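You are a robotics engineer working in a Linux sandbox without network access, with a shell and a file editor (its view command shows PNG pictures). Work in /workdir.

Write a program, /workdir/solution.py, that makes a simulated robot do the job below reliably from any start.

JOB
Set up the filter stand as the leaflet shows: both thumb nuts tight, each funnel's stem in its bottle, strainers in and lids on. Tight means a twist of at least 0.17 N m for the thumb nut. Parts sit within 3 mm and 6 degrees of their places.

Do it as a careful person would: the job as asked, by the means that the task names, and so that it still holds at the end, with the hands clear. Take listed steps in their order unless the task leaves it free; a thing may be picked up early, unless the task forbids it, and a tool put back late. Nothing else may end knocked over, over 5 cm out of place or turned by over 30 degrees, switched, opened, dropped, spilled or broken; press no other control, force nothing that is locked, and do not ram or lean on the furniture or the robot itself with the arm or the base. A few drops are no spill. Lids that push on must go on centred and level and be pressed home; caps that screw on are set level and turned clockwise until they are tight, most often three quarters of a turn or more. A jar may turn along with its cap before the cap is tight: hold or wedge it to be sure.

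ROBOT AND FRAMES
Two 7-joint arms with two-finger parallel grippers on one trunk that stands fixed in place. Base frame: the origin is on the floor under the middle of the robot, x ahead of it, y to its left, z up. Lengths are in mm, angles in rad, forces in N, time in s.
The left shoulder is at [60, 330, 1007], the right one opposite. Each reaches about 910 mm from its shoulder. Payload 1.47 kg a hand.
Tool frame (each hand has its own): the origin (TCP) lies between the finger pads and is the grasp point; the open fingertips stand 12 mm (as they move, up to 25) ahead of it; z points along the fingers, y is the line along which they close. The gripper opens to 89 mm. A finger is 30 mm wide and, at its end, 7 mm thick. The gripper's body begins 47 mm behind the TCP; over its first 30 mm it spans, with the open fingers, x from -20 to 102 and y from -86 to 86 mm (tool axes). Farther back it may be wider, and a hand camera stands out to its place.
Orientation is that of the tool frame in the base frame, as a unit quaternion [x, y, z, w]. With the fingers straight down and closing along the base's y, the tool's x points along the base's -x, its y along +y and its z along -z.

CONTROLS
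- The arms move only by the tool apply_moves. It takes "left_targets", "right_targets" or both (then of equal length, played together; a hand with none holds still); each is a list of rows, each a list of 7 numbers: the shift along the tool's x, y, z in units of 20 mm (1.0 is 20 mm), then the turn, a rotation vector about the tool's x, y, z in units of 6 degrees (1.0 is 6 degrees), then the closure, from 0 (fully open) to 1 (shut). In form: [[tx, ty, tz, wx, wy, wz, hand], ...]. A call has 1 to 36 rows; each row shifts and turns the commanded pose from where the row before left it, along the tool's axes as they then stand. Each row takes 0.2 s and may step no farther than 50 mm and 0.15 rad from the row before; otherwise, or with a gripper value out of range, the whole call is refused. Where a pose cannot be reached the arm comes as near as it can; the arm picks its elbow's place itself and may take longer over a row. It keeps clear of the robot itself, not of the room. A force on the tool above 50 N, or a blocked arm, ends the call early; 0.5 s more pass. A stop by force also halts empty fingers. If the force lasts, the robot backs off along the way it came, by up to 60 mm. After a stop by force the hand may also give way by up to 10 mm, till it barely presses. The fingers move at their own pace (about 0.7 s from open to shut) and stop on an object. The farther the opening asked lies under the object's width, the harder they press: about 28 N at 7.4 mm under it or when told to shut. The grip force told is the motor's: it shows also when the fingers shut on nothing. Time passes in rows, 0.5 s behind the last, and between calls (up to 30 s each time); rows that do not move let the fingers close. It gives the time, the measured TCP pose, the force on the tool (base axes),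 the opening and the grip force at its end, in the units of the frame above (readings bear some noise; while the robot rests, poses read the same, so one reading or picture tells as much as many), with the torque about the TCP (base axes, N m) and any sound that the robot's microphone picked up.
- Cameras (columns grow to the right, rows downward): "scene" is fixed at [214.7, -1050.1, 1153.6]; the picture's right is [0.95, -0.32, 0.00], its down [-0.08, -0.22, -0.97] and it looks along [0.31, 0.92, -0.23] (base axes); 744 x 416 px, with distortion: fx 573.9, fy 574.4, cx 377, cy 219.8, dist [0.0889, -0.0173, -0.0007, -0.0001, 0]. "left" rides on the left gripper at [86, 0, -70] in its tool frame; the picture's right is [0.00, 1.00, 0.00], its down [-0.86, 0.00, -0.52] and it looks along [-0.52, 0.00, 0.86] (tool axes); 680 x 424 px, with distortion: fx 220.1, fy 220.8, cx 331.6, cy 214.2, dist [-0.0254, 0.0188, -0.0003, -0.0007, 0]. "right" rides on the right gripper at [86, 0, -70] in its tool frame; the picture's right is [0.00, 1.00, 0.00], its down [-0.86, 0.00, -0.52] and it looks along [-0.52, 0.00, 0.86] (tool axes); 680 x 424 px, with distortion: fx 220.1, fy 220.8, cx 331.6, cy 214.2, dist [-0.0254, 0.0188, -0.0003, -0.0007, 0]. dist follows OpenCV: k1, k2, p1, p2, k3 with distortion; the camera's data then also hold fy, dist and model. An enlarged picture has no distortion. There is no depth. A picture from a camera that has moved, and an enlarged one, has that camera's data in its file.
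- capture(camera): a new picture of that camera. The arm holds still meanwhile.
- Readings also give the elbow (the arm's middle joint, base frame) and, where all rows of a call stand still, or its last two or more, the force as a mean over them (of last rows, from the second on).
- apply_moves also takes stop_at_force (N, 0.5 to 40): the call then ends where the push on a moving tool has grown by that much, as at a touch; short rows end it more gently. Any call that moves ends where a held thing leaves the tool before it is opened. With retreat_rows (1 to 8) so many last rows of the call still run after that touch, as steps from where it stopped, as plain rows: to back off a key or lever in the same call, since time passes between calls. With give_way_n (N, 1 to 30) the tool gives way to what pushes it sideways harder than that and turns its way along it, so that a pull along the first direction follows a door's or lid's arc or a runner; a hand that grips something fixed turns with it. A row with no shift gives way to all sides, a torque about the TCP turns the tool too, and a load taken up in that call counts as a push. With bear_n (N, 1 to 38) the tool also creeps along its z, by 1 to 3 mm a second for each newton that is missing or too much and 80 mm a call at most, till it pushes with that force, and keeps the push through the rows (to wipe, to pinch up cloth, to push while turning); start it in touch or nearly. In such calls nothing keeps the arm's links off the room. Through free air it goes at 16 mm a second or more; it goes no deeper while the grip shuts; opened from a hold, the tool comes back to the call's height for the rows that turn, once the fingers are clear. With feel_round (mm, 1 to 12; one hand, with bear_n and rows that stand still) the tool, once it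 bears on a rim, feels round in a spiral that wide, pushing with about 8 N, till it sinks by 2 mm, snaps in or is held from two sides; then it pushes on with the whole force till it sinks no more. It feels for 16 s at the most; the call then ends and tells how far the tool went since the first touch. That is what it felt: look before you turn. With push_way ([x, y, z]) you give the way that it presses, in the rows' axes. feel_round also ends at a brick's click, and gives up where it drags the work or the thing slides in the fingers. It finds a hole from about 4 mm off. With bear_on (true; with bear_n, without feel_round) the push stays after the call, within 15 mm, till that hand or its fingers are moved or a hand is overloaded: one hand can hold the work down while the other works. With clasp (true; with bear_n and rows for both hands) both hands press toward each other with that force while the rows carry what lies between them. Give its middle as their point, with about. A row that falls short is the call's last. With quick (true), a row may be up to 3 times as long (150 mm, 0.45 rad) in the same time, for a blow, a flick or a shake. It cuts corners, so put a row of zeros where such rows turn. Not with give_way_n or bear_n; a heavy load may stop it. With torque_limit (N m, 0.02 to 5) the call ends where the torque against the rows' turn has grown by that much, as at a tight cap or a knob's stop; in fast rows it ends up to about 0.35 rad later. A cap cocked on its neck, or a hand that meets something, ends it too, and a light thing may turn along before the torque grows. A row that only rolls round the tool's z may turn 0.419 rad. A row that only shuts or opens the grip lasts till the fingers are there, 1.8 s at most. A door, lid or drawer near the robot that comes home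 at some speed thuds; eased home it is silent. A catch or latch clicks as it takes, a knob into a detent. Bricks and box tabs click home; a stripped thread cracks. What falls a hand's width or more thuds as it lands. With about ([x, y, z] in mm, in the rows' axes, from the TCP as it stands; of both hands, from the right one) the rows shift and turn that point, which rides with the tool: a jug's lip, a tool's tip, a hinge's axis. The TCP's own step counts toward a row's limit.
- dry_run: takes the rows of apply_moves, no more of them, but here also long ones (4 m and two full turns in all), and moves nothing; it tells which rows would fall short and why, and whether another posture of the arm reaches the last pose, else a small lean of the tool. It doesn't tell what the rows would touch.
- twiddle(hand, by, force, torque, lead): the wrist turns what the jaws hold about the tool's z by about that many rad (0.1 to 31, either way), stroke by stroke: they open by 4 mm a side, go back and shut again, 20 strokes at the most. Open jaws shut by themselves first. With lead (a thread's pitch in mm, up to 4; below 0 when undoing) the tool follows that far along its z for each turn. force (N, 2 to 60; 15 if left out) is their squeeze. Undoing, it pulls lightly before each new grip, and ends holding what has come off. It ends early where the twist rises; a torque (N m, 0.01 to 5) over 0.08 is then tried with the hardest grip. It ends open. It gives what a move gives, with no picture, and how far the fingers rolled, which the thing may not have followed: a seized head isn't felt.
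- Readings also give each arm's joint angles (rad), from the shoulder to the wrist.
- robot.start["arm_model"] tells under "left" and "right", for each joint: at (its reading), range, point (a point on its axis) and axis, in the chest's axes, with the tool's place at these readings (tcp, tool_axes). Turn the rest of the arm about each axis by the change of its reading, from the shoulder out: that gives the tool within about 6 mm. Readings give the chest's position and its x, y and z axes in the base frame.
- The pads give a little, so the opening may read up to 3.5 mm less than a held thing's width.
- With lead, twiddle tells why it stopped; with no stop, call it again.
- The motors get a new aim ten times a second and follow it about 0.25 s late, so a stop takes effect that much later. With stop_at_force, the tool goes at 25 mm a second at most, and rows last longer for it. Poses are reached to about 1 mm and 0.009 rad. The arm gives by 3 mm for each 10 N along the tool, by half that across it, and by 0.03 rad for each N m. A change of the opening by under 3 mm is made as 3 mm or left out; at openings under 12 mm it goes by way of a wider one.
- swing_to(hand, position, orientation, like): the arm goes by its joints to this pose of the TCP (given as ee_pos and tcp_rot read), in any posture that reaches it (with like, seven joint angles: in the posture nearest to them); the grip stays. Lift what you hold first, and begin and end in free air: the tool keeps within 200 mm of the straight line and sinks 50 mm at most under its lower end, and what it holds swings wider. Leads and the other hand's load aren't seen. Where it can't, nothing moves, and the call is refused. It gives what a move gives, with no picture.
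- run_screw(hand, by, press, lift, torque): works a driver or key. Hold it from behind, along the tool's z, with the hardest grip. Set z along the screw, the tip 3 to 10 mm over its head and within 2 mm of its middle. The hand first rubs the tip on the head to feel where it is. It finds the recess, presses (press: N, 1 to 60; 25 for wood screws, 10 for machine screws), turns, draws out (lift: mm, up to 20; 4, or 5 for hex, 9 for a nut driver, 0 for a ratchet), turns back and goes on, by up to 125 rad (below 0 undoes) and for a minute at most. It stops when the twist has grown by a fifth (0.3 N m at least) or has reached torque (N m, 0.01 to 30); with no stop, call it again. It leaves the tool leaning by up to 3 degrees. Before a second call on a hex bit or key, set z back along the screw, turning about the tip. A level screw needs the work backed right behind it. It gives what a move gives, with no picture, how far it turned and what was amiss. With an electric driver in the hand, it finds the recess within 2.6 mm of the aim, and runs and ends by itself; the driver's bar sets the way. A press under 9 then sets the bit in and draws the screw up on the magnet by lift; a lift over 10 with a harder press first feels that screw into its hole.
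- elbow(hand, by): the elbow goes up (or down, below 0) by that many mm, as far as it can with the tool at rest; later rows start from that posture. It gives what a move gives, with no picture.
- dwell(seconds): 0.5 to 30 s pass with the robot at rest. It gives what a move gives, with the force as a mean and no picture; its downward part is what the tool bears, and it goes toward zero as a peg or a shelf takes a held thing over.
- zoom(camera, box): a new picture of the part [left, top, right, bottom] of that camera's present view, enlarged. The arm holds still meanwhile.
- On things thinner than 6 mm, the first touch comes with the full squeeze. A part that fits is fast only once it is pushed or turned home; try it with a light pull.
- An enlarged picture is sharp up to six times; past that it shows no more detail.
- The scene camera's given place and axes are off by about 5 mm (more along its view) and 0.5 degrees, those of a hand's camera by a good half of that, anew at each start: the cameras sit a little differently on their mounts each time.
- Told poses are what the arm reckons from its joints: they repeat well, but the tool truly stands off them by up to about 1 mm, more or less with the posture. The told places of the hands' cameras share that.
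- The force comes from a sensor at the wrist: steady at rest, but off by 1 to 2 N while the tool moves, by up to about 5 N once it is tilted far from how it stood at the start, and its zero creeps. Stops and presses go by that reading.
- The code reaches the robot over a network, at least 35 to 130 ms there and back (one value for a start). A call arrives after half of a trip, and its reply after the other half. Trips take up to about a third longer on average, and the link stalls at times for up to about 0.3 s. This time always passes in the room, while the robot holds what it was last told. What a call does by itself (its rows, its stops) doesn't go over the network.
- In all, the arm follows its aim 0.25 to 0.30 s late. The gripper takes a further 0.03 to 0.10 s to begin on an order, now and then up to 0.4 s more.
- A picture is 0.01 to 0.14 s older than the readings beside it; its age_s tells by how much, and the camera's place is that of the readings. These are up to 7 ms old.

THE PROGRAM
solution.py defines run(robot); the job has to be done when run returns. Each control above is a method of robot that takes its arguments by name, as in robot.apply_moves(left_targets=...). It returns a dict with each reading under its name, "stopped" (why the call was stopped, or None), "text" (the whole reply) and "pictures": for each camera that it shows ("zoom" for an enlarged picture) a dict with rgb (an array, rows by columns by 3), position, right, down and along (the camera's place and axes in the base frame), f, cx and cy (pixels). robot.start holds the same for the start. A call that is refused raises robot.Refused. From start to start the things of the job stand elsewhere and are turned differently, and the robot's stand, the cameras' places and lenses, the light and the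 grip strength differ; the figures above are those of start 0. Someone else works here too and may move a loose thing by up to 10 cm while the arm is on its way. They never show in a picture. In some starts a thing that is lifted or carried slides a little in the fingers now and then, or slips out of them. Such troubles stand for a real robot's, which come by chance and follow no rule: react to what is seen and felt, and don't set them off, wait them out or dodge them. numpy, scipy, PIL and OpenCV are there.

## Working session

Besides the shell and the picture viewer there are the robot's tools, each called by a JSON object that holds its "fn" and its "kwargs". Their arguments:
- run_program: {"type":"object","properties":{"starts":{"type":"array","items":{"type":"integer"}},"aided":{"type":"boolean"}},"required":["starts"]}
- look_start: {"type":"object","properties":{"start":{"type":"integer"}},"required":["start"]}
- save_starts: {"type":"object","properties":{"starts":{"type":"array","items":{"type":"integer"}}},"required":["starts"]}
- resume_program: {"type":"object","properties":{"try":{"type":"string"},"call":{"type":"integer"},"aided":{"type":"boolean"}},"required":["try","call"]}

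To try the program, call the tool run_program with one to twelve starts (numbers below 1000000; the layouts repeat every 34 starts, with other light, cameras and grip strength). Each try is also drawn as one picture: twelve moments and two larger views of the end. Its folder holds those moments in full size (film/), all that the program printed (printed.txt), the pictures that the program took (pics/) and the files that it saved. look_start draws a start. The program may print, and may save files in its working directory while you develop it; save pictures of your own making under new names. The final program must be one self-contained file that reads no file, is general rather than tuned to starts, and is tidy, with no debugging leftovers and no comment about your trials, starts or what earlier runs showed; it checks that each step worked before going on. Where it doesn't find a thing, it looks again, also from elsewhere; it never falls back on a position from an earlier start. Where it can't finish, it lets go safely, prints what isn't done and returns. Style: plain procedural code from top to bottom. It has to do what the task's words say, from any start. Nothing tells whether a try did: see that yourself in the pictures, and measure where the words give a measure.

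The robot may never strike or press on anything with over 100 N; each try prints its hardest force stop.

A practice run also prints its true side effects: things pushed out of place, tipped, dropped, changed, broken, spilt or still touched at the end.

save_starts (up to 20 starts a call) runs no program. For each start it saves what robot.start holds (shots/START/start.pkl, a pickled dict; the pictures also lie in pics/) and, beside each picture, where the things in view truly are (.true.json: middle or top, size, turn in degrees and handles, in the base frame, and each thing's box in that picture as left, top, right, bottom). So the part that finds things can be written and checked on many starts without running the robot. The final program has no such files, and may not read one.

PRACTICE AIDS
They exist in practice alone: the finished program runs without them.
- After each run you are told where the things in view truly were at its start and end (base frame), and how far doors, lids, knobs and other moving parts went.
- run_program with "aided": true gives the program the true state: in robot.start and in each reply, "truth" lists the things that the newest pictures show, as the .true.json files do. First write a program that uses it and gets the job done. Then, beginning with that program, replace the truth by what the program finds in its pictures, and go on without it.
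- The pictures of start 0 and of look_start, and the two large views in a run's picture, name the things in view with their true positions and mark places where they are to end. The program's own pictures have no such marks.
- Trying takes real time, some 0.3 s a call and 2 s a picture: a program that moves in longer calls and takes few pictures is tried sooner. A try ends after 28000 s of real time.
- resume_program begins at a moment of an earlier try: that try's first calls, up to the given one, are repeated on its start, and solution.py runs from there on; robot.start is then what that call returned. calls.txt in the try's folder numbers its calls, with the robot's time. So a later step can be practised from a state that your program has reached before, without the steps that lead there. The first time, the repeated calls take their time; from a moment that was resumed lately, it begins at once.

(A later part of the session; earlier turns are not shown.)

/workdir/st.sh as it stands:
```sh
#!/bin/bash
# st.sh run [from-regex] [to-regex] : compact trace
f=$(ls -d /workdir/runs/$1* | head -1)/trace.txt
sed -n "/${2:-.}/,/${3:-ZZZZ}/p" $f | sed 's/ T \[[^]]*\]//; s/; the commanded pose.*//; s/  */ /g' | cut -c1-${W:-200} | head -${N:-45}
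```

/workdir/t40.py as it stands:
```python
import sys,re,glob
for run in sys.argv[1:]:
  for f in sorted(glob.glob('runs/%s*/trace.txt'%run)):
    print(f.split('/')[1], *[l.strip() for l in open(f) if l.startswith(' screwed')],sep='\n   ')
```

{"fn": "run_program", "kwargs": {"starts": [150,151,152,153,154,155]}}

```text
start 150: the program ran to its end; ended at 1141 s after 716 calls; force stops 0; side effects: none; picture: runs/040_start150/film.png
truly, at the start (base frame, mm): filter stand base middle [569.0, 95.0, 752.0], turned 93.0 degrees; funnel bridge middle [445.0, 95.0, 756.0], turned -75.0 degrees; square post middle [706.0, -116.0, 831.0], turned -89.0 degrees; catch bottle middle [674.0, -39.0, 786.0], turned 18.0 degrees; plastic funnel middle [650.0, 340.0, 791.0], turned -90.0 degrees; cone strainer middle [610.0, 456.0, 765.0], turned -163.0 degrees; strainer lid middle [419.0, 412.0, 754.0], turned 39.0 degrees; square post middle [707.0, -176.0, 831.0], turned -89.0 degrees; catch bottle middle [518.0, -130.0, 786.0], turned 112.0 degrees; plastic funnel middle [374.0, 318.0, 781.0], turned -63.0 degrees; cone strainer middle [570.0, 260.0, 803.0], turned -90.0 degrees; strainer lid middle [481.0, 285.0, 754.0], turned 121.0 degrees; thumb nut middle [659.0, -116.0, 772.0], turned -89.0 degrees; thumb nut middle [660.0, -176.0, 772.0], turned -89.0 degrees; bridge rest middle [445.0, 95.0, 745.0], turned -75.0 degrees; post block middle [684.0, -146.0, 756.0], turned -89.0 degrees
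truly, at the end (base frame, mm): filter stand base middle [569.0, 95.0, 752.0], turned 93.0 degrees; funnel bridge middle [569.0, 95.0, 899.0], turned -87.0 degrees; square post middle [573.0, 7.0, 831.0], turned -87.0 degrees; catch bottle middle [571.0, 60.0, 804.0], turned -25.0 degrees; plastic funnel middle [571.0, 60.0, 878.0], turned -178.0 degrees; cone strainer middle [568.0, 132.0, 904.0], turned -106.0 degrees; strainer lid middle [568.0, 131.0, 938.0], turned -17.0 degrees; square post middle [565.0, 183.0, 831.0], turned 1.0 degrees; catch bottle middle [569.0, 131.0, 804.0], turned 109.0 degrees; plastic funnel middle [567.0, 132.0, 878.0], turned -169.0 degrees; cone strainer middle [572.0, 61.0, 904.0], turned -177.0 degrees; strainer lid middle [571.0, 60.0, 938.0], turned -111.0 degrees; thumb nut middle [573.0, 7.0, 911.0], turned -60.0 degrees; thumb nut middle [565.0, 183.0, 911.0], turned -11.0 degrees; tube connector middle [420.0, -413.0, 746.0], turned 180.0 degrees; tube connector middle [457.0, -391.0, 746.0], turned 180.0 degrees
@712 The filter stand is set up.

start 151: the program ran to its end; ended at 975 s after 590 calls; force stops 0; side effects: none; picture: runs/040_start151/film.png
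truly, at the start (base frame, mm): filter stand base middle [614.0, -93.0, 752.0], turned 85.0 degrees; funnel bridge middle [486.0, -27.0, 756.0], turned -102.0 degrees; square post middle [756.0, -282.0, 831.0], turned -102.0 degrees; catch bottle middle [483.0, -295.0, 786.0], turned 18.0 degrees; plastic funnel middle [698.0, 341.0, 781.0], turned 100.0 degrees; cone strainer middle [616.0, 339.0, 765.0], turned -90.0 degrees; strainer lid middle [527.0, 219.0, 754.0], turned -98.0 degrees; square post middle [744.0, -341.0, 831.0], turned -102.0 degrees; catch bottle middle [493.0, -182.0, 786.0], turned 8.0 degrees; plastic funnel middle [724.0, -17.0, 781.0], turned 25.0 degrees; cone strainer middle [620.0, 160.0, 803.0], turned -90.0 degrees; strainer lid middle [435.0, 131.0, 754.0], turned -94.0 degrees; thumb nut middle [710.0, -272.0, 772.0], turned -102.0 degrees; thumb nut middle [698.0, -331.0, 772.0], turned -102.0 degrees; bridge rest middle [486.0, -27.0, 745.0], turned -102.0 degrees; funnel rack middle [660.0, 200.0, 779.0], turned -90.0 degrees
truly, at the end (base frame, mm): filter stand base middle [614.0, -93.0, 752.0], turned 85.0 degrees; funnel bridge middle [614.0, -93.0, 899.0], turned -95.0 degrees; square post middle [622.0, -6.0, 831.0], turned -96.0 degrees; catch bottle middle [611.0, -129.0, 804.0], turned 47.0 degrees; plastic funnel middle [611.0, -129.0, 878.0], turned -39.0 degrees; cone strainer middle [611.0, -129.0, 904.0], turned -51.0 degrees; strainer lid middle [612.0, -128.0, 938.0], turned -80.0 degrees; square post middle [606.0, -181.0, 831.0], turned -97.0 degrees; catch bottle middle [618.0, -56.0, 804.0], turned -21.0 degrees; plastic funnel middle [617.0, -56.0, 878.0], turned 85.0 degrees; cone strainer middle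 [618.0, -57.0, 904.0], turned -110.0 degrees; strainer lid middle [618.0, -57.0, 938.0], turned -149.0 degrees; thumb nut middle [622.0, -6.0, 911.0], turned -57.0 degrees; thumb nut middle [606.0, -181.0, 911.0], turned -44.0 degrees; tube connector middle [470.0, -513.0, 746.0], turned 180.0 degrees; tube connector middle [507.0, -491.0, 746.0], turned 180.0 degrees
@586 The filter stand is set up.

start 152: the program ran to its end; ended at 1029 s after 627 calls; force stops 0; side effects: none; picture: runs/040_start152/film.png
truly, at the start (base frame, mm): filter stand base middle [686.0, -59.0, 752.0], turned 80.0 degrees; funnel bridge middle [425.0, -13.0, 756.0], turned -91.0 degrees; square post middle [727.0, -220.0, 831.0], turned -87.0 degrees; catch bottle middle [556.0, -172.0, 786.0], turned -107.0 degrees; plastic funnel middle [777.0, 319.0, 781.0], turned -9.0 degrees; cone strainer middle [481.0, 237.0, 765.0], turned -125.0 degrees; strainer lid middle [539.0, 341.0, 754.0], turned -1.0 degrees; square post middle [730.0, -280.0, 831.0], turned -87.0 degrees; catch bottle middle [584.0, -307.0, 786.0], turned -43.0 degrees; plastic funnel middle [650.0, 160.0, 791.0], turned -90.0 degrees; cone strainer middle [732.0, 168.0, 765.0], turned -175.0 degrees; strainer lid middle [385.0, 245.0, 754.0], turned 21.0 degrees; thumb nut middle [680.0, -222.0, 772.0], turned -87.0 degrees; thumb nut middle [683.0, -282.0, 772.0], turned -87.0 degrees; funnel rack middle [610.0, 200.0, 779.0], turned -90.0 degrees; bridge rest middle [415.0, -74.0, 745.0], turned -84.0 degrees
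truly, at the end (base frame, mm): filter stand base middle [686.0, -59.0, 752.0], turned 80.0 degrees; funnel bridge middle [686.0, -58.0, 899.0], turned -100.0 degrees; square post middle [701.0, 28.0, 831.0], turned -11.0 degrees; catch bottle middle [693.0, -23.0, 804.0], turned -92.0 degrees; plastic funnel middle [680.0, -93.0, 878.0], turned -93.0 degrees; cone strainer middle [680.0, -94.0, 904.0], turned -110.0 degrees; strainer lid middle [693.0, -24.0, 938.0], turned 34.0 degrees; square post middle [671.0, -146.0, 831.0], turned -13.0 degrees; catch bottle middle [680.0, -94.0, 804.0], turned 36.0 degrees; plastic funnel middle [692.0, -23.0, 878.0], turned -65.0 degrees; cone strainer middle [693.0, -23.0, 904.0], turned 145.0 degrees; strainer lid middle [681.0, -93.0, 938.0], turned -20.0 degrees; thumb nut middle [701.0, 28.0, 911.0], turned -61.0 degrees; thumb nut middle [671.0, -146.0, 911.0], turned -46.0 degrees; tube connector middle [457.0, -491.0, 746.0], turned 180.0 degrees; tube connector middle [420.0, -513.0, 746.0], turned 180.0 degrees
@626 The filter stand is set up.

start 153: the program ran to its end; ended at 1044 s after 645 calls; force stops 0; side effects: none; picture: runs/040_start153/film.png
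truly, at the start (base frame, mm): filter stand base middle [669.0, 3.0, 752.0], turned 106.0 degrees; funnel bridge middle [427.0, 30.0, 756.0], turned -95.0 degrees; square post middle [686.0, -178.0, 831.0], turned -101.0 degrees; catch bottle middle [520.0, -77.0, 786.0], turned -145.0 degrees; plastic funnel middle [693.0, 409.0, 781.0], turned 66.0 degrees; cone strainer middle [560.0, 258.0, 803.0], turned -92.0 degrees; strainer lid middle [391.0, 226.0, 754.0], turned -87.0 degrees; square post middle [675.0, -237.0, 831.0], turned -101.0 degrees; catch bottle middle [521.0, -339.0, 786.0], turned 180.0 degrees; plastic funnel middle [529.0, 416.0, 781.0], turned -61.0 degrees; cone strainer middle [536.0, 55.0, 765.0], turned -63.0 degrees; strainer lid middle [467.0, 234.0, 754.0], turned 172.0 degrees; thumb nut middle [640.0, -169.0, 772.0], turned -101.0 degrees; thumb nut middle [628.0, -228.0, 772.0], turned -101.0 degrees; funnel rack middle [598.0, 217.0, 779.0], turned -92.0 degrees; bridge rest middle [450.0, 50.0, 745.0], turned -90.0 degrees
truly, at the end (base frame, mm): filter stand base middle [669.0, 3.0, 752.0], turned 105.0 degrees; funnel bridge middle [669.0, 4.0, 899.0], turned -74.0 degrees; square post middle [693.0, -82.0, 831.0], turned -165.0 degrees; catch bottle middle [680.0, -32.0, 804.0], turned -120.0 degrees; plastic funnel middle [679.0, -31.0, 878.0], turned 11.0 degrees; cone strainer middle [660.0, 38.0, 904.0], turned -111.0 degrees; strainer lid middle [660.0, 37.0, 938.0], turned -56.0 degrees; square post middle [646.0, 88.0, 831.0], turned -77.0 degrees; catch bottle middle [661.0, 38.0, 804.0], turned -94.0 degrees; plastic funnel middle [659.0, 39.0, 878.0], turned -120.0 degrees; cone strainer middle [679.0,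 -32.0, 904.0], turned -48.0 degrees; strainer lid middle [679.0, -32.0, 938.0], turned -158.0 degrees; thumb nut middle [693.0, -82.0, 911.0], turned -69.0 degrees; thumb nut middle [646.0, 88.0, 911.0], turned -26.0 degrees; tube connector middle [420.0, -413.0, 746.0], turned 180.0 degrees; tube connector middle [457.0, -391.0, 746.0], turned 180.0 degrees
@641 The filter stand is set up.

start 154: the program ran to its end; ended at 1020 s after 636 calls; force stops 0; side effects: none; picture: runs/040_start154/film.png
truly, at the start (base frame, mm): filter stand base middle [630.0, 87.0, 752.0], turned -168.0 degrees; funnel bridge middle [423.0, 31.0, 755.0], turned -65.0 degrees; square post middle [659.0, -162.0, 831.0], turned -121.0 degrees; catch bottle middle [479.0, -299.0, 786.0], turned 131.0 degrees; plastic funnel middle [776.0, 334.0, 781.0], turned -25.0 degrees; cone strainer middle [367.0, 291.0, 765.0], turned 87.0 degrees; strainer lid middle [450.0, 216.0, 754.0], turned -180.0 degrees; square post middle [628.0, -213.0, 831.0], turned -121.0 degrees; catch bottle middle [742.0, -291.0, 786.0], turned 90.0 degrees; plastic funnel middle [650.0, 210.0, 791.0], turned -90.0 degrees; cone strainer middle [657.0, 394.0, 765.0], turned -3.0 degrees; strainer lid middle [479.0, 346.0, 754.0], turned 115.0 degrees; thumb nut middle [619.0, -137.0, 772.0], turned -121.0 degrees; thumb nut middle [588.0, -189.0, 772.0], turned -121.0 degrees; bridge rest middle [450.0, 0.0, 745.0], turned -90.0 degrees; post block middle [625.0, -176.0, 756.0], turned -121.0 degrees
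truly, at the end (base frame, mm): filter stand base middle [630.0, 87.0, 752.0], turned -168.0 degrees; funnel bridge middle [630.0, 87.0, 899.0], turned 12.0 degrees; square post middle [716.0, 105.0, 831.0], turned -79.0 degrees; catch bottle middle [595.0, 80.0, 804.0], turned 132.0 degrees; plastic funnel middle [595.0, 80.0, 878.0], turned 0.0 degrees; cone strainer middle [595.0, 81.0, 904.0], turned 79.0 degrees; strainer lid middle [666.0, 95.0, 938.0], turned -152.0 degrees; square post middle [544.0, 69.0, 831.0], turned -81.0 degrees; catch bottle middle [665.0, 95.0, 804.0], turned 92.0 degrees; plastic funnel middle [666.0, 95.0, 878.0], turned -66.0 degrees; cone strainer middle [666.0, 95.0, 904.0], turned 69.0 degrees; strainer lid middle [595.0, 80.0, 938.0], turned 86.0 degrees; thumb nut middle [716.0, 105.0, 911.0], turned -78.0 degrees; thumb nut middle [544.0, 69.0, 911.0], turned -82.0 degrees; tube connector middle [420.0, -463.0, 746.0], turned 180.0 degrees; tube connector middle [457.0, -441.0, 746.0], turned 180.0 degrees
@632 The filter stand is set up.

start 155: the program ran to its end; ended at 1058 s after 646 calls; force stops 0; side effects: none; picture: runs/040_start155/film.png
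truly, at the start (base frame, mm): filter stand base middle [618.0, -95.0, 752.0], turned 161.0 degrees; funnel bridge middle [421.0, -52.0, 756.0], turned -101.0 degrees; square post middle [688.0, -229.0, 831.0], turned -56.0 degrees; catch bottle middle [403.0, -232.0, 786.0], turned 134.0 degrees; plastic funnel middle [510.0, 382.0, 781.0], turned 17.0 degrees; cone strainer middle [428.0, 114.0, 765.0], turned -111.0 degrees; strainer lid middle [465.0, 241.0, 754.0], turned -83.0 degrees; square post middle [721.0, -279.0, 831.0], turned -56.0 degrees; catch bottle middle [525.0, -329.0, 786.0], turned -36.0 degrees; plastic funnel middle [802.0, 292.0, 781.0], turned -71.0 degrees; cone strainer middle [539.0, 44.0, 765.0], turned 5.0 degrees; strainer lid middle [729.0, 63.0, 754.0], turned -108.0 degrees; thumb nut middle [649.0, -256.0, 772.0], turned -56.0 degrees; thumb nut middle [682.0, -306.0, 772.0], turned -56.0 degrees; post block middle [686.0, -267.0, 756.0], turned -56.0 degrees; citrus feed bottle middle [625.0, -505.0, 795.0], turned -90.0 degrees
truly, at the end (base frame, mm): filter stand base middle [618.0, -95.0, 752.0], turned 161.0 degrees; funnel bridge middle [617.0, -94.0, 899.0], turned 161.0 degrees; square post middle [701.0, -124.0, 831.0], turned 161.0 degrees; catch bottle middle [585.0, -84.0, 804.0], turned -166.0 degrees; plastic funnel middle [584.0, -83.0, 878.0], turned 2.0 degrees; cone strainer middle [584.0, -82.0, 904.0], turned -142.0 degrees; strainer lid middle [585.0, -83.0, 938.0], turned -117.0 degrees; square post middle [535.0, -66.0, 831.0], turned -112.0 degrees; catch bottle middle [653.0, -106.0, 804.0], turned -6.0 degrees; plastic funnel middle [651.0, -106.0, 878.0], turned -91.0 degrees; cone strainer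 middle [652.0, -106.0, 904.0], turned -46.0 degrees; strainer lid middle [653.0, -106.0, 938.0], turned 178.0 degrees; thumb nut middle [701.0, -124.0, 911.0], turned -18.0 degrees; thumb nut middle [535.0, -66.0, 911.0], turned -1.0 degrees; tube connector middle [457.0, -491.0, 746.0], turned 180.0 degrees; tube connector middle [420.0, -513.0, 746.0], turned 180.0 degrees
@641 The filter stand is set up.
```

```bash
cd /workdir; python3 t40.py 040 2>&1 | tail -14
```

```text
   screwed: calls 118 tilt 1 firm (at call, peak, force) [(271, 0.28)]
   screwed: calls 127 tilt 0 firm (at call, peak, force) [(408, 0.29)]
040_start152
   screwed: calls 116 tilt 24 firm (at call, peak, force) [(302, 0.28)]
   screwed: calls 128 tilt 0 firm (at call, peak, force) [(441, 0.29)]
040_start153
   screwed: calls 128 tilt 7 firm (at call, peak, force) [(261, 0.3)]
   screwed: calls 127 tilt 24 firm (at call, peak, force) [(416, 0.35)]
040_start154
   screwed: calls 128 tilt 16 firm (at call, peak, force) [(292, 0.28)]
   screwed: calls 132 tilt 0 firm (at call, peak, force) [(449, 0.27)]
040_start155
   screwed: calls 120 tilt 8 firm (at call, peak, force) [(278, 0.29)]
   screwed: calls 143 tilt 0 firm (at call, peak, force) [(433, 0.28)]
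```

{"fn": "run_program", "kwargs": {"starts": [156,157,158,159,160,161]}}

```text
start 156: the program ran to its end; ended at 1148 s after 693 calls; force stops 0; side effects: none; picture: runs/041_start156/film.png
truly, at the start (base frame, mm): filter stand base middle [608.0, 107.0, 752.0], turned -93.0 degrees; funnel bridge middle [428.0, 98.0, 756.0], turned 87.0 degrees; square post middle [718.0, -102.0, 831.0], turned -111.0 degrees; catch bottle middle [519.0, -151.0, 786.0], turned 166.0 degrees; plastic funnel middle [757.0, 426.0, 781.0], turned -118.0 degrees; cone strainer middle [414.0, 462.0, 765.0], turned -101.0 degrees; strainer lid middle [471.0, 378.0, 754.0], turned -120.0 degrees; square post middle [696.0, -159.0, 831.0], turned -111.0 degrees; catch bottle middle [648.0, -277.0, 786.0], turned 12.0 degrees; plastic funnel middle [721.0, 146.0, 781.0], turned -41.0 degrees; cone strainer middle [577.0, 325.0, 803.0], turned -86.0 degrees; strainer lid middle [479.0, 267.0, 754.0], turned -9.0 degrees; thumb nut middle [674.0, -86.0, 772.0], turned -111.0 degrees; thumb nut middle [652.0, -142.0, 772.0], turned -111.0 degrees; bridge rest middle [446.0, 92.0, 745.0], turned -90.0 degrees; funnel rack middle [614.0, 368.0, 779.0], turned -86.0 degrees
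truly, at the end (base frame, mm): filter stand base middle [608.0, 107.0, 752.0], turned -93.0 degrees; funnel bridge middle [609.0, 108.0, 899.0], turned 87.0 degrees; square post middle [613.0, 195.0, 831.0], turned -3.0 degrees; catch bottle middle [611.0, 143.0, 804.0], turned -162.0 degrees; plastic funnel middle [607.0, 71.0, 878.0], turned 156.0 degrees; cone strainer middle [606.0, 70.0, 904.0], turned 99.0 degrees; strainer lid middle [606.0, 70.0, 938.0], turned -97.0 degrees; square post middle [603.0, 19.0, 831.0], turned -5.0 degrees; catch bottle middle [607.0, 72.0, 804.0], turned 89.0 degrees; plastic funnel middle [610.0, 143.0, 878.0], turned -114.0 degrees; cone strainer middle [610.0, 143.0, 904.0], turned -133.0 degrees; strainer lid middle [611.0, 142.0, 938.0], turned -6.0 degrees; thumb nut middle [613.0, 195.0, 911.0], turned -71.0 degrees; thumb nut middle [603.0, 19.0, 911.0], turned -60.0 degrees; tube connector middle [420.0, -363.0, 746.0], turned 180.0 degrees; amber feed bottle middle [625.0, -435.0, 795.0], turned -90.0 degrees
@583 With a strainer: the strainer is out of the fingers.
@591 found strainer [434. 440. 757.] lean 58
@689 The filter stand is set up.

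start 157: the program ran to its end; ended at 965 s after 575 calls; force stops 0; side effects: none; picture: runs/041_start157/film.png
truly, at the start (base frame, mm): filter stand base middle [666.0, -60.0, 752.0], turned -38.0 degrees; funnel bridge middle [494.0, -5.0, 756.0], turned -84.0 degrees; square post middle [714.0, -251.0, 831.0], turned -103.0 degrees; catch bottle middle [514.0, -250.0, 786.0], turned -88.0 degrees; plastic funnel middle [730.0, 317.0, 791.0], turned -80.0 degrees; cone strainer middle [637.0, 427.0, 765.0], turned -74.0 degrees; strainer lid middle [496.0, 250.0, 754.0], turned 101.0 degrees; square post middle [700.0, -309.0, 831.0], turned -103.0 degrees; catch bottle middle [498.0, -169.0, 786.0], turned -104.0 degrees; plastic funnel middle [473.0, 406.0, 781.0], turned -163.0 degrees; cone strainer middle [607.0, 94.0, 765.0], turned -98.0 degrees; strainer lid middle [707.0, 100.0, 754.0], turned 147.0 degrees; thumb nut middle [668.0, -240.0, 772.0], turned -103.0 degrees; thumb nut middle [654.0, -299.0, 772.0], turned -103.0 degrees; dosing pump middle [668.0, -700.0, 778.0], turned -90.0 degrees; tube connector middle [470.0, -463.0, 746.0], turned 180.0 degrees
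truly, at the end (base frame, mm): filter stand base middle [666.0, -60.0, 752.0], turned -38.0 degrees; funnel bridge middle [666.0, -59.0, 899.0], turned 142.0 degrees; square post middle [735.0, -115.0, 831.0], turned -129.0 degrees; catch bottle middle [639.0, -38.0, 804.0], turned -116.0 degrees; plastic funnel middle [693.0, -82.0, 878.0], turned -114.0 degrees; cone strainer middle [637.0, -37.0, 904.0], turned -113.0 degrees; strainer lid middle [638.0, -37.0, 938.0], turned 113.0 degrees; square post middle [597.0, -5.0, 831.0], turned -131.0 degrees; catch bottle middle [695.0, -82.0, 804.0], turned -176.0 degrees; plastic funnel middle [637.0, -36.0, 878.0], turned 149.0 degrees; cone strainer middle [693.0, -82.0, 904.0], turned -131.0 degrees; strainer lid middle [695.0, -81.0, 938.0], turned 103.0 degrees; thumb nut middle [735.0, -115.0, 911.0], turned -72.0 degrees; thumb nut middle [597.0, -5.0, 911.0], turned -61.0 degrees; tube connector middle [470.0, -463.0, 746.0], turned 180.0 degrees; tube connector middle [507.0, -441.0, 746.0], turned 180.0 degrees
@571 The filter stand is set up.

start 158: the program ran to its end; ended at 1129 s after 729 calls; force stops 0; side effects: none; picture: runs/041_start158/film.png
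truly, at the start (base frame, mm): filter stand base middle [648.0, -103.0, 752.0], turned 0.0 degrees; funnel bridge middle [425.0, -6.0, 756.0], turned -95.0 degrees; square post middle [644.0, -239.0, 831.0], turned -118.0 degrees; catch bottle middle [585.0, 83.0, 786.0], turned 164.0 degrees; plastic funnel middle [425.0, 269.0, 781.0], turned 98.0 degrees; cone strainer middle [822.0, 293.0, 765.0], turned -80.0 degrees; strainer lid middle [494.0, 450.0, 754.0], turned 126.0 degrees; square post middle [616.0, -292.0, 831.0], turned -118.0 degrees; catch bottle middle [442.0, -182.0, 786.0], turned -21.0 degrees; plastic funnel middle [718.0, 37.0, 781.0], turned 74.0 degrees; cone strainer middle [542.0, 192.0, 803.0], turned -91.0 degrees; strainer lid middle [407.0, 148.0, 754.0], turned -174.0 degrees; thumb nut middle [603.0, -217.0, 772.0], turned -118.0 degrees; thumb nut middle [575.0, -270.0, 772.0], turned -118.0 degrees; bridge rest middle [425.0, -6.0, 745.0], turned -95.0 degrees; post block middle [611.0, -255.0, 756.0], turned -118.0 degrees
truly, at the end (base frame, mm): filter stand base middle [648.0, -103.0, 752.0], turned 0.0 degrees; funnel bridge middle [648.0, -103.0, 899.0], turned -179.0 degrees; square post middle [736.0, -103.0, 831.0], turned 0.0 degrees; catch bottle middle [685.0, -103.0, 804.0], turned 141.0 degrees; plastic funnel middle [612.0, -103.0, 878.0], turned 58.0 degrees; cone strainer middle [613.0, -104.0, 904.0], turned -123.0 degrees; strainer lid middle [613.0, -104.0, 938.0], turned 87.0 degrees; square post middle [560.0, -103.0, 831.0], turned -92.0 degrees; catch bottle middle [612.0, -103.0, 804.0], turned -91.0 degrees; plastic funnel middle [684.0, -103.0, 878.0], turned 74.0 degrees; cone strainer middle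 [683.0, -102.0, 904.0], turned -120.0 degrees; strainer lid middle [684.0, -102.0, 938.0], turned 142.0 degrees; thumb nut middle [736.0, -103.0, 911.0], turned -105.0 degrees; thumb nut middle [560.0, -103.0, 911.0], turned -67.0 degrees; tube connector middle [420.0, -463.0, 746.0], turned 180.0 degrees; tube connector middle [457.0, -441.0, 746.0], turned 180.0 degrees
@82 With a bottle: the bottle is not where it was seen.
@108 found bottle [508.  80. 787.] lean 0
@724 The filter stand is set up.

start 159: the program ran to its end; ended at 1285 s after 822 calls; force stops 0; side effects: none; picture: runs/041_start159/film.png
truly, at the start (base frame, mm): filter stand base middle [552.0, -13.0, 752.0], turned -89.0 degrees; funnel bridge middle [403.0, -43.0, 755.0], turned -100.0 degrees; square post middle [629.0, -211.0, 831.0], turned -62.0 degrees; catch bottle middle [415.0, -240.0, 786.0], turned 20.0 degrees; plastic funnel middle [604.0, 279.0, 791.0], turned -90.0 degrees; cone strainer middle [480.0, 410.0, 765.0], turned 40.0 degrees; strainer lid middle [396.0, 364.0, 754.0], turned -94.0 degrees; square post middle [657.0, -264.0, 831.0], turned -62.0 degrees; catch bottle middle [503.0, -175.0, 786.0], turned -93.0 degrees; plastic funnel middle [687.0, 125.0, 781.0], turned 3.0 degrees; cone strainer middle [672.0, 43.0, 765.0], turned 57.0 degrees; strainer lid middle [386.0, 175.0, 754.0], turned -174.0 degrees; thumb nut middle [588.0, -232.0, 772.0], turned -62.0 degrees; thumb nut middle [615.0, -286.0, 772.0], turned -62.0 degrees; funnel rack middle [564.0, 238.0, 779.0], turned -90.0 degrees; bridge rest middle [400.0, 0.0, 745.0], turned -90.0 degrees
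truly, at the end (base frame, mm): filter stand base middle [552.0, -13.0, 752.0], turned -89.0 degrees; funnel bridge middle [553.0, -13.0, 899.0], turned -89.0 degrees; square post middle [553.0, -101.0, 831.0], turned -90.0 degrees; catch bottle middle [552.0, 24.0, 804.0], turned 50.0 degrees; plastic funnel middle [551.0, 24.0, 878.0], turned -174.0 degrees; cone strainer middle [551.0, 24.0, 904.0], turned 126.0 degrees; strainer lid middle [552.0, 25.0, 938.0], turned -125.0 degrees; square post middle [551.0, 75.0, 831.0], turned -1.0 degrees; catch bottle middle [553.0, -49.0, 804.0], turned -53.0 degrees; plastic funnel middle [552.0, -48.0, 878.0], turned -22.0 degrees; cone strainer middle [552.0, -48.0, 904.0], turned 65.0 degrees; strainer lid middle [554.0, -47.0, 938.0], turned 128.0 degrees; thumb nut middle [553.0, -101.0, 911.0], turned -4.0 degrees; thumb nut middle [551.0, 75.0, 911.0], turned 13.0 degrees; citrus feed bottle middle [575.0, -455.0, 795.0], turned -90.0 degrees; amber feed bottle middle [575.0, -535.0, 795.0], turned -90.0 degrees
@767 With a lid: the lid is not where it was seen.
@783 found lid [336. 407. 752.] lean 1
@818 The filter stand is set up.

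start 160: the program ran to its end; ended at 1561 s after 984 calls; force stops 0; side effects: none; picture: runs/041_start160/film.png
truly, at the start (base frame, mm): filter stand base middle [665.0, 46.0, 752.0], turned 6.0 degrees; funnel bridge middle [475.0, 123.0, 755.0], turned -73.0 degrees; square post middle [775.0, -138.0, 831.0], turned -100.0 degrees; catch bottle middle [524.0, -105.0, 786.0], turned -92.0 degrees; plastic funnel middle [547.0, 538.0, 781.0], turned 159.0 degrees; cone strainer middle [809.0, 380.0, 765.0], turned 74.0 degrees; strainer lid middle [465.0, 313.0, 754.0], turned 121.0 degrees; square post middle [765.0, -197.0, 831.0], turned -100.0 degrees; catch bottle middle [554.0, -237.0, 786.0], turned -38.0 degrees; plastic funnel middle [709.0, 501.0, 781.0], turned -125.0 degrees; cone strainer middle [623.0, 188.0, 765.0], turned -175.0 degrees; strainer lid middle [744.0, 222.0, 754.0], turned -167.0 degrees; thumb nut middle [729.0, -130.0, 772.0], turned -100.0 degrees; thumb nut middle [719.0, -189.0, 772.0], turned -100.0 degrees; funnel rack middle [660.0, 350.0, 779.0], turned -90.0 degrees; bridge rest middle [500.0, 100.0, 745.0], turned -90.0 degrees
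truly, at the end (base frame, mm): filter stand base middle [665.0, 46.0, 752.0], turned 6.0 degrees; funnel bridge middle [665.0, 46.0, 899.0], turned -173.0 degrees; square post middle [752.0, 56.0, 831.0], turned -84.0 degrees; catch bottle middle [701.0, 50.0, 804.0], turned -70.0 degrees; plastic funnel middle [628.0, 42.0, 878.0], turned 131.0 degrees; cone strainer middle [629.0, 42.0, 904.0], turned 51.0 degrees; strainer lid middle [630.0, 42.0, 938.0], turned 167.0 degrees; square post middle [577.0, 36.0, 831.0], turned -86.0 degrees; catch bottle middle [629.0, 42.0, 804.0], turned -57.0 degrees; plastic funnel middle [700.0, 50.0, 878.0], turned 125.0 degrees; cone strainer middle [700.0, 51.0, 904.0], turned -132.0 degrees; strainer lid middle [701.0, 49.0, 938.0], turned 106.0 degrees; thumb nut middle [752.0, 56.0, 911.0], turned -82.0 degrees; thumb nut middle [577.0, 36.0, 911.0], turned -56.0 degrees; tube connector middle [470.0, -363.0, 746.0], turned 180.0 degrees; tube connector middle [507.0, -341.0, 746.0], turned 180.0 degrees
@75 With a bottle: the bottle is out of the fingers.
@83 found bottle [ 533. -200.  764.] lean 90
@97 With a bottle: the right hand met something.
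@118 With a bottle: the right hand met something.
@140 With a bottle: the right hand met something.
@159 With a bottle: the right hand met something.
@179 With a bottle: the right hand met something.
@180 Putting the bottle back: the right hand did not get there.
@189 found bottle [ 529. -180.  764.] lean 90
@283 With a bridge: the bridge is out of the fingers.
@493 found bridge [464. 122. 754.] lean 7
@980 The filter stand is set up.

start 161: the program ran to its end; ended at 1161 s after 741 calls; force stops 0; side effects: none; picture: runs/041_start161/film.png
truly, at the start (base frame, mm): filter stand base middle [647.0, -42.0, 752.0], turned -94.0 degrees; funnel bridge middle [494.0, -68.0, 756.0], turned -101.0 degrees; square post middle [722.0, -227.0, 831.0], turned -110.0 degrees; catch bottle middle [495.0, -371.0, 786.0], turned -37.0 degrees; plastic funnel middle [651.0, 224.0, 791.0], turned -87.0 degrees; cone strainer middle [783.0, 125.0, 765.0], turned -15.0 degrees; strainer lid middle [476.0, 240.0, 754.0], turned -100.0 degrees; square post middle [702.0, -283.0, 831.0], turned -110.0 degrees; catch bottle middle [782.0, -105.0, 786.0], turned 139.0 degrees; plastic funnel middle [760.0, 43.0, 781.0], turned -16.0 degrees; cone strainer middle [463.0, 123.0, 765.0], turned -142.0 degrees; strainer lid middle [468.0, 347.0, 754.0], turned -134.0 degrees; thumb nut middle [678.0, -211.0, 772.0], turned -110.0 degrees; thumb nut middle [657.0, -267.0, 772.0], turned -110.0 degrees; funnel rack middle [613.0, 182.0, 779.0], turned -87.0 degrees; bridge rest middle [494.0, -68.0, 745.0], turned -101.0 degrees
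truly, at the end (base frame, mm): filter stand base middle [647.0, -42.0, 752.0], turned -94.0 degrees; funnel bridge middle [647.0, -41.0, 899.0], turned -94.0 degrees; square post middle [654.0, 46.0, 831.0], turned -95.0 degrees; catch bottle middle [645.0, -77.0, 804.0], turned 24.0 degrees; plastic funnel middle [644.0, -77.0, 878.0], turned -156.0 degrees; cone strainer middle [649.0, -6.0, 904.0], turned -55.0 degrees; strainer lid middle [650.0, -7.0, 938.0], turned -110.0 degrees; square post middle [640.0, -129.0, 831.0], turned -7.0 degrees; catch bottle middle [651.0, -5.0, 804.0], turned -174.0 degrees; plastic funnel middle [651.0, -6.0, 878.0], turned -25.0 degrees; cone strainer middle [644.0, -76.0, 904.0], turned -149.0 degrees; strainer lid middle [645.0, -75.0, 938.0], turned -142.0 degrees; thumb nut middle [654.0, 46.0, 911.0], turned -59.0 degrees; thumb nut middle [640.0, -129.0, 911.0], turned -73.0 degrees; tube connector middle [470.0, -513.0, 746.0], turned 180.0 degrees; tube connector middle [507.0, -491.0, 746.0], turned 180.0 degrees
@51 With a bottle: the fingers did not shut on the bottle.
@67 found bottle [ 777. -176.  786.] lean 0
@740 The filter stand is set up.
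```

```bash
cd /workdir; W=200 N=60 ./st.sh 041_start160 83 120
```

```text
 #55 72s settle l 2 [696.8, 52.0, 830.0] F [0.1, -0.1, -0.5] w 46.8 20.0 Ey 178 J [ 0.7 0.9 -0.5 1.3 0.4 1. -0.2] 
 #56 74s settle l 2 [697.2, 50.5, 830.6] F [0.0, -0.2, -0.7] w 46.8 20.3 Ey 179 J [ 0.7 0.9 -0.5 1.3 0.4 1. -0.2] 
 #57 75s settle l 2 [697.2, 50.5, 830.4] F [0.0, -0.2, -0.7] w 46.8 19.9 Ey 179 J [ 0.7 0.9 -0.5 1.3 0.4 1. -0.2] 
 #58 77s insert l 8 [698.6, 51.3, 820.8] F [-0.3, -0.1, 4.8] w 46.8 20.4 Ey 178 J [ 0.7 0.9 -0.5 1.3 0.4 0.9 -0.2] 
 depth [1.4 0.1 0.28]
 #59 78s settle l 2 [698.5, 51.4, 820.8] F [0.2, -0.1, 0.5] w 46.8 20.4 Ey 178 J [ 0.7 0.9 -0.5 1.3 0.4 0.9 -0.2] 
 #60 79s set_opening l 3 [698.5, 51.4, 820.8] F [0.1, -0.2, 0.1] w 57.3 0.0 Ey 178 J [ 0.7 0.9 -0.5 1.3 0.4 0.9 -0.2] 
 #61 82s let_go l 8 [699.2, 51.7, 881.3] F [0.1, 0.0, 0.2] w 57.3 0.1 Ey 183 J [ 0.7 0.8 -0.5 1.2 0.4 1.1 -0.2] 
 #62 83s look_back l 2 [699.1, 51.5, 901.4] F [0.0, -0.2, 0.0] w 57.3 0.1 Ey 185 J [ 0.7 0.8 -0.5 1.2 0.4 1.1 -0.2] 
 fit34 @63 look_back bottle [700.09 51.75 758. ] r[ 0. 0. 21.4] d [ 0.5 -0. 0. ] s 0.69 w 0.53
 fit35 @63 look_back bottle [700.09 51.71 758.08] r[-0.02 0.03 21.4 ] d [ 0.5 -0.1 0.1] s 0.70 w 0.53
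===== bottle -1 @63 real 81 cpu 11 rss 311
 grip right w 48 tilt 8 along 0 head 20 6 from [ 553.27 -236.1 740. ] r[0. 0. 0.] rest None 1.6s
 #64 86s travel l 2 [699.1, 51.7, 901.1] F [0.0, -0.1, 0.1] w 57.3 0.1 Ey 185 J [ 0.7 0.8 -0.5 1.2 0.4 1.1 -0.2] 
 #65 87s swing l 0 [655.9, 282.7, 1267.0] F [0.3, -0.3, 0.3] w 57.3 0.1 Ey 334 J [ 0. -0. -0.1 1.6 0.7 1. -0.4] 
 #66 89s swing l 0 [494.8, 284.0, 1395.0] F [0.6, 0.1, -0.1] w 57.3 0.0 Ey 246 J [-0.4 -0.7 0.3 2. 0.5 0.6 -0.3] 
 #67 90s travel l 2 [479.7, 300.1, 1399.5] F [0.3, -0.1, -0.1] w 57.3 0.0 Ey 241 J [-0.4 -0.8 0.3 2.1 0.5 0.6 -0.3] 
 #68 93s travel r 13 [551.4, -235.9, 881.2] F [-0.1, 0.1, 0.3] w 63.9 0.1 Ey -323 J [-0.1 0.1 0.3 2.2 -0. 0.7 -0.2] 
 fit36 @69 seen_loose bottle [ 552.16 -236.44 740. ] r[0. 0. 0.] d [-1.1 -0.3 0. ] s 0.63 w 0.51
 fit37 @69 seen_loose bottle [ 551.72 -236.45 739.13] r[ 0.12 0.1 -0. ] d [-1.5 -0.4 -0.9] s 0.71 w 0.56
 #70 94s take r 2 [550.6, -236.6, 863.1] F [-0.1, 0.0, 0.2] w 63.9 0.1 Ey -325 J [-0.1 0.2 0.3 2.2 -0. 0.6 -0.2] 
 #71 98s take r 14 [551.5, -236.9, 802.3] F [-0.1, -0.2, 0.3] w 63.9 0.1 Ey -326 J [-0.1 0.3 0.2 2.2 -0.1 0.5 -0.1] 
 fit38 @72 seen_loose bottle [ 551.77 -236.57 740. ] r[0. 0. 0.] d [-0.4 -0.1 0. ] s 0.67 w 0.52
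 fit39 @72 seen_loose bottle [ 551.7 -236.72 739.85] r[-0.11 -0.06 0. ] d [-0.5 -0.3 -0.2] s 0.69 w 0.53
 #73 100s set_opening r 4 [551.7, -237.0, 802.7] F [0.0, -0.2, 0.6] w 48.0 23.1 Ey -326 J [-0.1 0.3 0.2 2.2 -0.1 0.5 -0.1] 
 #74 101s move_on r 3 [552.1, -236.8, 820.3] F [0.1, -0.2, -0.5] w 48.0 23.5 Ey -326 J [-0.1 0.3 0.3 2.2 -0.1 0.5 -0.1] 
 #75 103s travel r 18 [552.3, -233.3, 922.1] F [-0.1, -0.2, 0.4] w 38.7 0.1 Ey -322 J [-0.1 0.1 0.3 2.1 0. 0.8 -0.2] ['stopped in row 5 (right hand): the held thing left the tool
!! With a bottle: the bottle is out of the fingers.
 #76 104s set_opening r 2 [552.3, -233.2, 921.9] F [-0.2, 0.0, 0.2] w 44.7 0.1 Ey -322 J [-0.1 0.1 0.3 2.1 0. 0.8 -0.2] 
 #77 106s free_hand r 6 [552.0, -233.1, 982.4] F [-0.2, -0.2, 0.0] w 44.7 0.0 Ey -320 J [-0.1 -0. 0.3 2. 0. 1. -0.2] 
== search @77 bottle [ 552.74 -233.25 859.4 ] r[-0.04 -0.23 -0.48]
 #78 108s travel r 6 [472.5, -303.6, 1059.3] F [0.0, -0.5, 0.1] w 88.8 0.0 Ey -303 J [-0.1 -0.6 0.2 2.5 0.2 0.8 -0.1] 
 #80 109s travel r 2 [472.8, -303.4, 1059.3] F [-0.3, 0.0, 0.2] w 88.8 0.0 Ey -303 J [-0.1 -0.6 0.2 2.5 0.2 0.8 -0.1] 
 #81 110s swing r 0 [472.7, -162.7, 1060.0] F [-0.9, -0.2, 0.3] w 88.8 0.1 Ey -361 J [ 0.4 -0.5 0. 2.4 -0.2 0.7 0.3] 
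 #82 112s travel r 2 [472.2, -164.1, 1059.9] F [-0.5, -0.6, 0.6] w 88.8 0.0 Ey -362 J [ 0.4 -0.5 0. 2.4 -0.1 0.7 0.3] 
 match40 @83 bottle [ 553. -233.] s 0.29 (array([ 533., -200., 764.]), 90) 2s
!! found bottle [ 533. -200. 764.] lean 90
 grip right w 48 tilt 48 along 0 head -63 6 from [ 511.83 -158.65 764. ] r[ 49.06 79.97 -49.06] rest None 1.9s
 #84 119s travel r 16 [541.7, -215.4, 839.2] F [-0.4, -0.2, 0.4] w 63.9 0.0 Ey -328 J [ 0. 0.5 -0.1 1.8 0.7 1.3 0.7] 
 fit41 @85 seen_loose bottle [ 511.1 -157.12 764. ] r[ 49.02 79.98 -49.02] d [-0.7 1.5 0. ] s 0.33 w 0.25
 fit42 @85 seen_loose bottle [ 510.68 -156.58 762.77] r[ 48.66 79.56 -49.11] d [-1.1 2.1 -1.2] s 0.47 w 0.40
 #86 120s take r 2 [540.0, -213.0, 820.8] F [-0.5, -0.1, 0.4] w 63.9 0.0 Ey -326 J [ 0. 0.5 -0.1 1.8 0.7 1.3 0.7] 
 #102 150s let_go r 7 [540.7, -213.6, 833.6] F [0.0, -0.1, 0.1] w 57.3 0.0 Ey -338 J [-0. 0.7 -0.1 1.6 0.7 1.5 0.6] 
 #103 151s set_opening r 2 [540.7, -213.5, 833.6] F [0.0, -0.1, 0.0] w 63.3 0.1 Ey -338 J [-0. 0.7 -0.1 1.6 0.7 1.5 0.6] 
 #104 153s free_hand r 6 [541.4, -213.1, 893.3] F [-0.4, -0.2, 0.0] w 63.3 0.1 Ey -338 J [-0. 0.6 -0.1 1.6 0.7 1.6 0.7] 
 grip right w 48 tilt -48 along 0 head 125 157 from [ 503.86 -158.88 777.73] r[ 48.12 92.9 -39.89] rest None 1.2s
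 #105 161s travel r 31 [541.5, -210.6, 852.8] F [-0.4, 0.1, 0.6] w 63.3 0.1 Ey -360 J [-0.2 0.7 0.1 1.6 0.6 1.6 -2.4] 
 fit49 @106 seen_loose bottle [ 503.55 -161.54 777.73] r[ 50.38 92.04 -41.73] d [-0.3 -2.7 0. ] s 0.24 w 0.23
 fit50 @106 seen_loose bottle [ 506.73 -161.89 760.84] r[ 46.47 83.99 -45.67] d [ 2.9 -3. -16.9] s 0.48 w 0.42
 grip right w 48 tilt 56 along 0 head -59 -8 from [ 506.73 -161.89 766.02] r[ 46.47 83.99 -45.67] rest None 1.3s
 #107 169s travel r 31 [540.2, -215.4, 843.1] F [0.2, -0.3, 0.2] w 63.3 0.1 Ey -320 J [ 0.1 0.5 -0.1 1.8 0.6 1.3 0.7] 
 fit51 @108 seen_loose bottle [ 508.53 -158.98 766.02] r[ 47.23 83.7 -46.39] d [1.8 2.9 0. ] s 0.28 w 0.23
 fit52 @108 seen_loose bottle [ 507.02 -158.55 761.65] r[ 44.66 80.83 -46.72] d [ 0.3 3.3 -4.4] s 0.40 w 0.34
 #109 170s take r 2 [540.2, -212.1, 820.5] F [-0.1, 0.0, 0.3] w 63.3 0.0 Ey -313 J [ 0.1 0.5 -0.1 1.8 0.6 1.2 0.7] 
 #110 173s take r 12 [540.1, -212.3, 769.4] F [0.1, -0.3, 0.1] w 63.3 0.1 Ey -312 J [ 0.1 0.6 -0.1 1.8 0.6 1.1 0.7] 
 fit53 @111 seen_loose bottle [ 513.27 -152.85 761.65] r[ 50.61 78.4 -52.75] d [6.3 5.7 0. ] s 0.34 w 0.32
 fit54 @111 seen_loose bottle [ 510.47 -155.79 764.04] r[ 49.02 81.25 -49.38] d [3.4 2.8 2.4] s 0.37 w 0.34
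 #112 175s settle r 3 [538.8, -211.2, 769.2] F [-0.1, 0.2, 0.4] w 63.3 0.1 Ey -313 J [ 0.1 0.6 -0.1 1.9 0.7 1. 0.7] 
 #113 177s set_opening r 4 [538.8, -211.2, 769.4] F [-0.1, 0.1, 0.2] w 46.5 20.0 Ey -313 J [ 0.1 0.6 -0.1 1.9 0.7 1. 0.7] 
 #114 178s move_on r 3 [538.7, -211.4, 787.4] F [-0.2, 0.0, -0.6] w 46.5 19.5 Ey -314 J [ 0.1 0.5 -0.1 1.9 0.7 1.1 0.8] 
```

```bash
cd /workdir && cat src/70_survey.py
```

```text
# ---------------------------------------------------------------- looking over the table

LOOKOUTS = (("left", 420, 100), ("left", 630, 120), ("left", 630, 320), ("left", 420, 320),
            ("right", 420, -130), ("right", 630, -90), ("right", 630, -310), ("right", 420, -330))
COUNTS = {"base": 1, "rack": 1, "bridge": 1, "lid": 2, "bottle": 2, "strainer": 2, "funnel": 2, "nut": 2, "post": 2}

# The leans (degrees) at which a part may come to rest on level ground.
LEANS = {"base": (), "bridge": (), "bottle": (0, 90), "post": (0, 90), "nut": (0, 90), "lid": (0, 138.5),
         "funnel": (0, 70.5, 180), "strainer": (0, 58, 69, 180)}


def go_over(hand, x, y):
    spot = np.array([x, y, 1060.0])
    state.closure[hand] = 0.0
    travel(hand, tool_pose(spot, 0.5 * bearing(hand, spot), 28 * DEG))


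def look_down(hand, x, y, again=False):
    """Two pictures of the table under a lookout; looking again, from a little aside."""
    go_over(hand, x + 50 * again, y - 40 * again)
    if hand not in state.calibrated and calibrate(hand):
        state.calibrated.add(hand)
    return [zoom(hand, (170, top, 510, top + 212)) for top in (10, 110)]


def without(view, items):
    """The picture with these things blotted out."""
    tint, mask = tint_of(view).copy(), np.ones(view.rgb.shape[:2], np.uint8)
    for item in items:
        pixels, depth = project(view, carry(item.pose, part_points(item.kind)))
        if depth.min() > 30:
            hull = cv2.convexHull(pixels.astype(np.int32))
            cv2.polylines(cv2.fillPoly(mask, [hull], 0), [hull], True, 0, 7)
    tint[..., 3] *= mask
    return SimpleNamespace(**{**vars(view), "tint": tint})


def survey():
    """Finds the stand's parts and what holds them, and maps the rest of the table."""
    views = []
    for again in (False, True):
        for lookout in LOOKOUTS:
            views += look_down(*lookout, again)
        for view in views:
            view.pose = view.told @ state.correction[view.hand]
        things = []
        for kind in COUNTS:
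            nuts = [item for item in things if item.kind == "nut"]
            things += find_posts(nuts, views) if kind == "post" else find(kind, views, COUNTS[kind], things)
        missing = [kind for kind in COUNTS for _ in range(COUNTS[kind] - sum(item.kind == kind for item in things))]
        if not missing and len(state.calibrated) == 2:
            break
    colour, edges = from_above(views, TABLE)
    areas, _ = ndimage.label((abs(edges) < 0.3) & (colour != 0).any(axis=2) & (colour.min(axis=2) > -0.6))
    state.bare = areas == np.bincount(areas[areas > 0]).argmax()
    views = [without(view, things) for view in views]
    state.old_edges = np.max([abs(from_above([view], TABLE + 10)[1]) for view in views], axis=0)
    wood = likeness("rack", from_above(views, TABLE + 10)[0]) > 0.35
    state.bridge_rest = ndimage.binary_dilation(ndimage.binary_opening(wood), iterations=3).astype(np.uint8)
    state.things, state.surveyed = things, True
    for kind in missing:
        if kind != "rack":
            state.things.append(thing(kind, upright(500, 0, 0)))
            if not search_for(state.things[-1]):
                raise Trouble("a part is missing")


def new_spots(kind, views, known, old_edges):
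    """The x and y of places where the pictures show edges that were not there before, the likeliest first."""
    colour, edges = from_above([without(view, known) for view in views], TABLE + 10)
    new = cv2.GaussianBlur(np.maximum(abs(edges) - cv2.dilate(old_edges, np.ones((5, 5))), 0), (0, 0), 15 / CELL)
    if kind in COLOURS:
        new *= 0.4 + cv2.GaussianBlur(likeness(kind, colour), (0, 0), 10 / CELL)
    cells = np.argwhere((new == ndimage.maximum_filter(new, 31)) & (new > 0.01))
    return [CORNER + CELL * cell[::-1] for cell in sorted(cells, key=lambda cell: -new[tuple(cell)])]


def edge_map(view, known, blur):
    """A picture's edges outside the known parts, each as the cosine and sine of twice its slope's direction."""
    du, dv, grain = slopes_of(view)
    doubled = ((du + 1j * dv) ** 2).sum(axis=2)
    doubled *= without(view, known).tint[..., 3] / (abs(doubled) + 4 * grain ** 2)
    return cv2.GaussianBlur(np.dstack([doubled.real, doubled.imag]).astype(np.float32), (0, 0), blur)


def sweep(kind, spot, ground, views, known):
    """For each lean at which a part may rest, the poses near a spot that lay its outline best on edges."""
    steps = np.arange(-30 - height_of(kind) / 4, 30 + height_of(kind) / 4, 3)
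    shifts = np.stack(np.meshgrid(steps, steps, 0), axis=-1).reshape(-1, 3)
    parts = [item for item in known if item.kind in ENTRY]
    maps = [edge_map(view, parts, 1.3 * view.fx / norm(view.pose[:3, 3] - (*spot, ground))) for view in views]
    for lean in LEANS[kind]:
        options = []
        for yaw in np.arange(0, 360, 6 if kind == "post" else 12 if lean % 180 else 360) * DEG:
            pose, scores = resting(kind, *spot, ground, lean * DEG, yaw), 0
            for view, edges in zip(views, maps):
                points, ways = outline(kind, carry(inverse(pose), view.pose[:3, 3]), 4.0)
                pixels, ahead = (project(view, carry(pose, points + t * ways))[0] for t in (0, 0.1))
                across = -np.exp(2j * np.angle((ahead - pixels) @ (1, 1j)))
                found = sample(edges, project(view, carry(pose, points) + shifts[:, None])[0])
                scores = scores + (found[..., 0] * across.real + found[..., 1] * across.imag).mean(axis=1)
            options.append((scores.max(), shifted(pose, shifts[scores.argmax()])))
        yield from (pose for _, pose in sorted(options, key=first)[-3:])


def loose_freedoms(kind, pose):
    """How a part that is not held may be off from where it was seen: first as it usually is, then at the worst."""
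    if kind in ("base", "bridge"):
        return [free(4, 4, 2, 3, 2, 1.5, pose) if kind == "bridge" else free(6, 6, yaw=3)]
    yaw = 8 if 25 * DEG < lean_of(pose) < 155 * DEG else 2 * (kind == "post")
    return [free(5, 5, yaw=yaw), np.vstack([free(9, 9, 4), free(roll=9, pitch=9, yaw=4 * (kind == "post"), axes=pose)])]


def in_its_colour(kind, pose, views, known):
    """Whether the pictures show a part's colour where it would lie at this pose."""
    points = 0.8 * carry(pose, part_points(kind)) + 0.2 * middle_of(kind, pose)
    colours = np.vstack([sample(tint_of(view), project(view, points[None])[0])[0, in_sight(view, points, known), :3]
                         for view in views])
    return kind not in COLOURS or (len(colours) > 0 and likeness(kind, np.median(colours, axis=0)) > 0.03)


def best_match(kind, spot, guesses, views, known):
    """The score and the pose of what fits the pictures best: a guess, or a part that has come to rest near a spot."""
    grounds = [TABLE] + [TABLE + height_of(item.kind) for item in known if item.kind in ("base", "rack", "block")
                         and gap_to(item, np.array([[*spot, TABLE + 1]])) < 10]
    trials = [(pose, freedom) for pose in guesses for freedom in loose_freedoms(kind, pose)]
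    trials += [(pose, loose_freedoms(kind, pose)[0]) for z in grounds for pose in sweep(kind, spot, z, views, known)]
    twins = [item for item in known if item.kind == kind]
    fits = [fit(kind, pose, views, freedom, known, middle_of(kind, pose)) for pose, freedom in trials]
    return max([(score, pose) for pose, _, score in fits if in_its_colour(kind, pose, views, known)
                and clearance(carry(pose, part_points(kind)), twins) > -4], key=first, default=(0.0, None))


def look_closely(part, spot, guesses, known):
    """Looks from two sides whether a lost part lies at a spot; after failed grips the match has to be better."""
    hand, (x, y) = "left" if spot[1] > 0 else "right", np.clip(spot - (80, 0), (420, -280), (660, 250))
    views, reach = [], np.ptp(part_points(part.kind), axis=0).max() / 2
    for aside in (-70, 70):
        go_over(hand, x, y + aside)
        views.append(close_up(hand, np.array([[*spot, TABLE], [*spot, TABLE + 90]]), 45 + reach))
    near = [pose for pose in guesses if norm(middle_of(part.kind, pose)[:2] - spot) < 50]
    score, pose = best_match(part.kind, spot, near, views, known)
    found = score > (0.16 if part.kind == "strainer" else 0.21) + 0.01 * len(part.failed)
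    if found:
        move_to(part, pose)
    return found


def search_for(part, guesses=()):
    """Seeks a part where it was last, then where the lookouts show anything new; tells whether it was found."""
    known = [item for item in state.things if item is not part and not item.lost]
    guesses, last = [part.pose, part.stood, *guesses], middle_of(part.kind, part.pose)[:2]
    lookouts = sorted(LOOKOUTS, key=lambda lookout: norm(lookout[1:] - last + (80, 0)))
    views, tried, spots = [], [], [last]
    for group, again in (([], False), (lookouts[:2], False), (lookouts[2:], False), (lookouts, True)):
        for lookout in group:
            views += look_down(*lookout, again)
        if views:
            found = [item.pose for item in find(part.kind, views, 1, known)] if part.kind in COLOURS else []
            spots = new_spots(part.kind, views, known, state.old_edges * (not again))
            guesses, spots = guesses + found, [pose[:2, 3] for pose in found] + spots
        for spot in [spot for spot in spots if all(norm(spot - other) > 25 for other in tried)][:1 + len(group)]:
            tried.append(spot)
            if look_closely(part, spot, guesses, known):
                part.lost = False
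                return True
    print(f"A {part.kind} is not found.")
    return False
```

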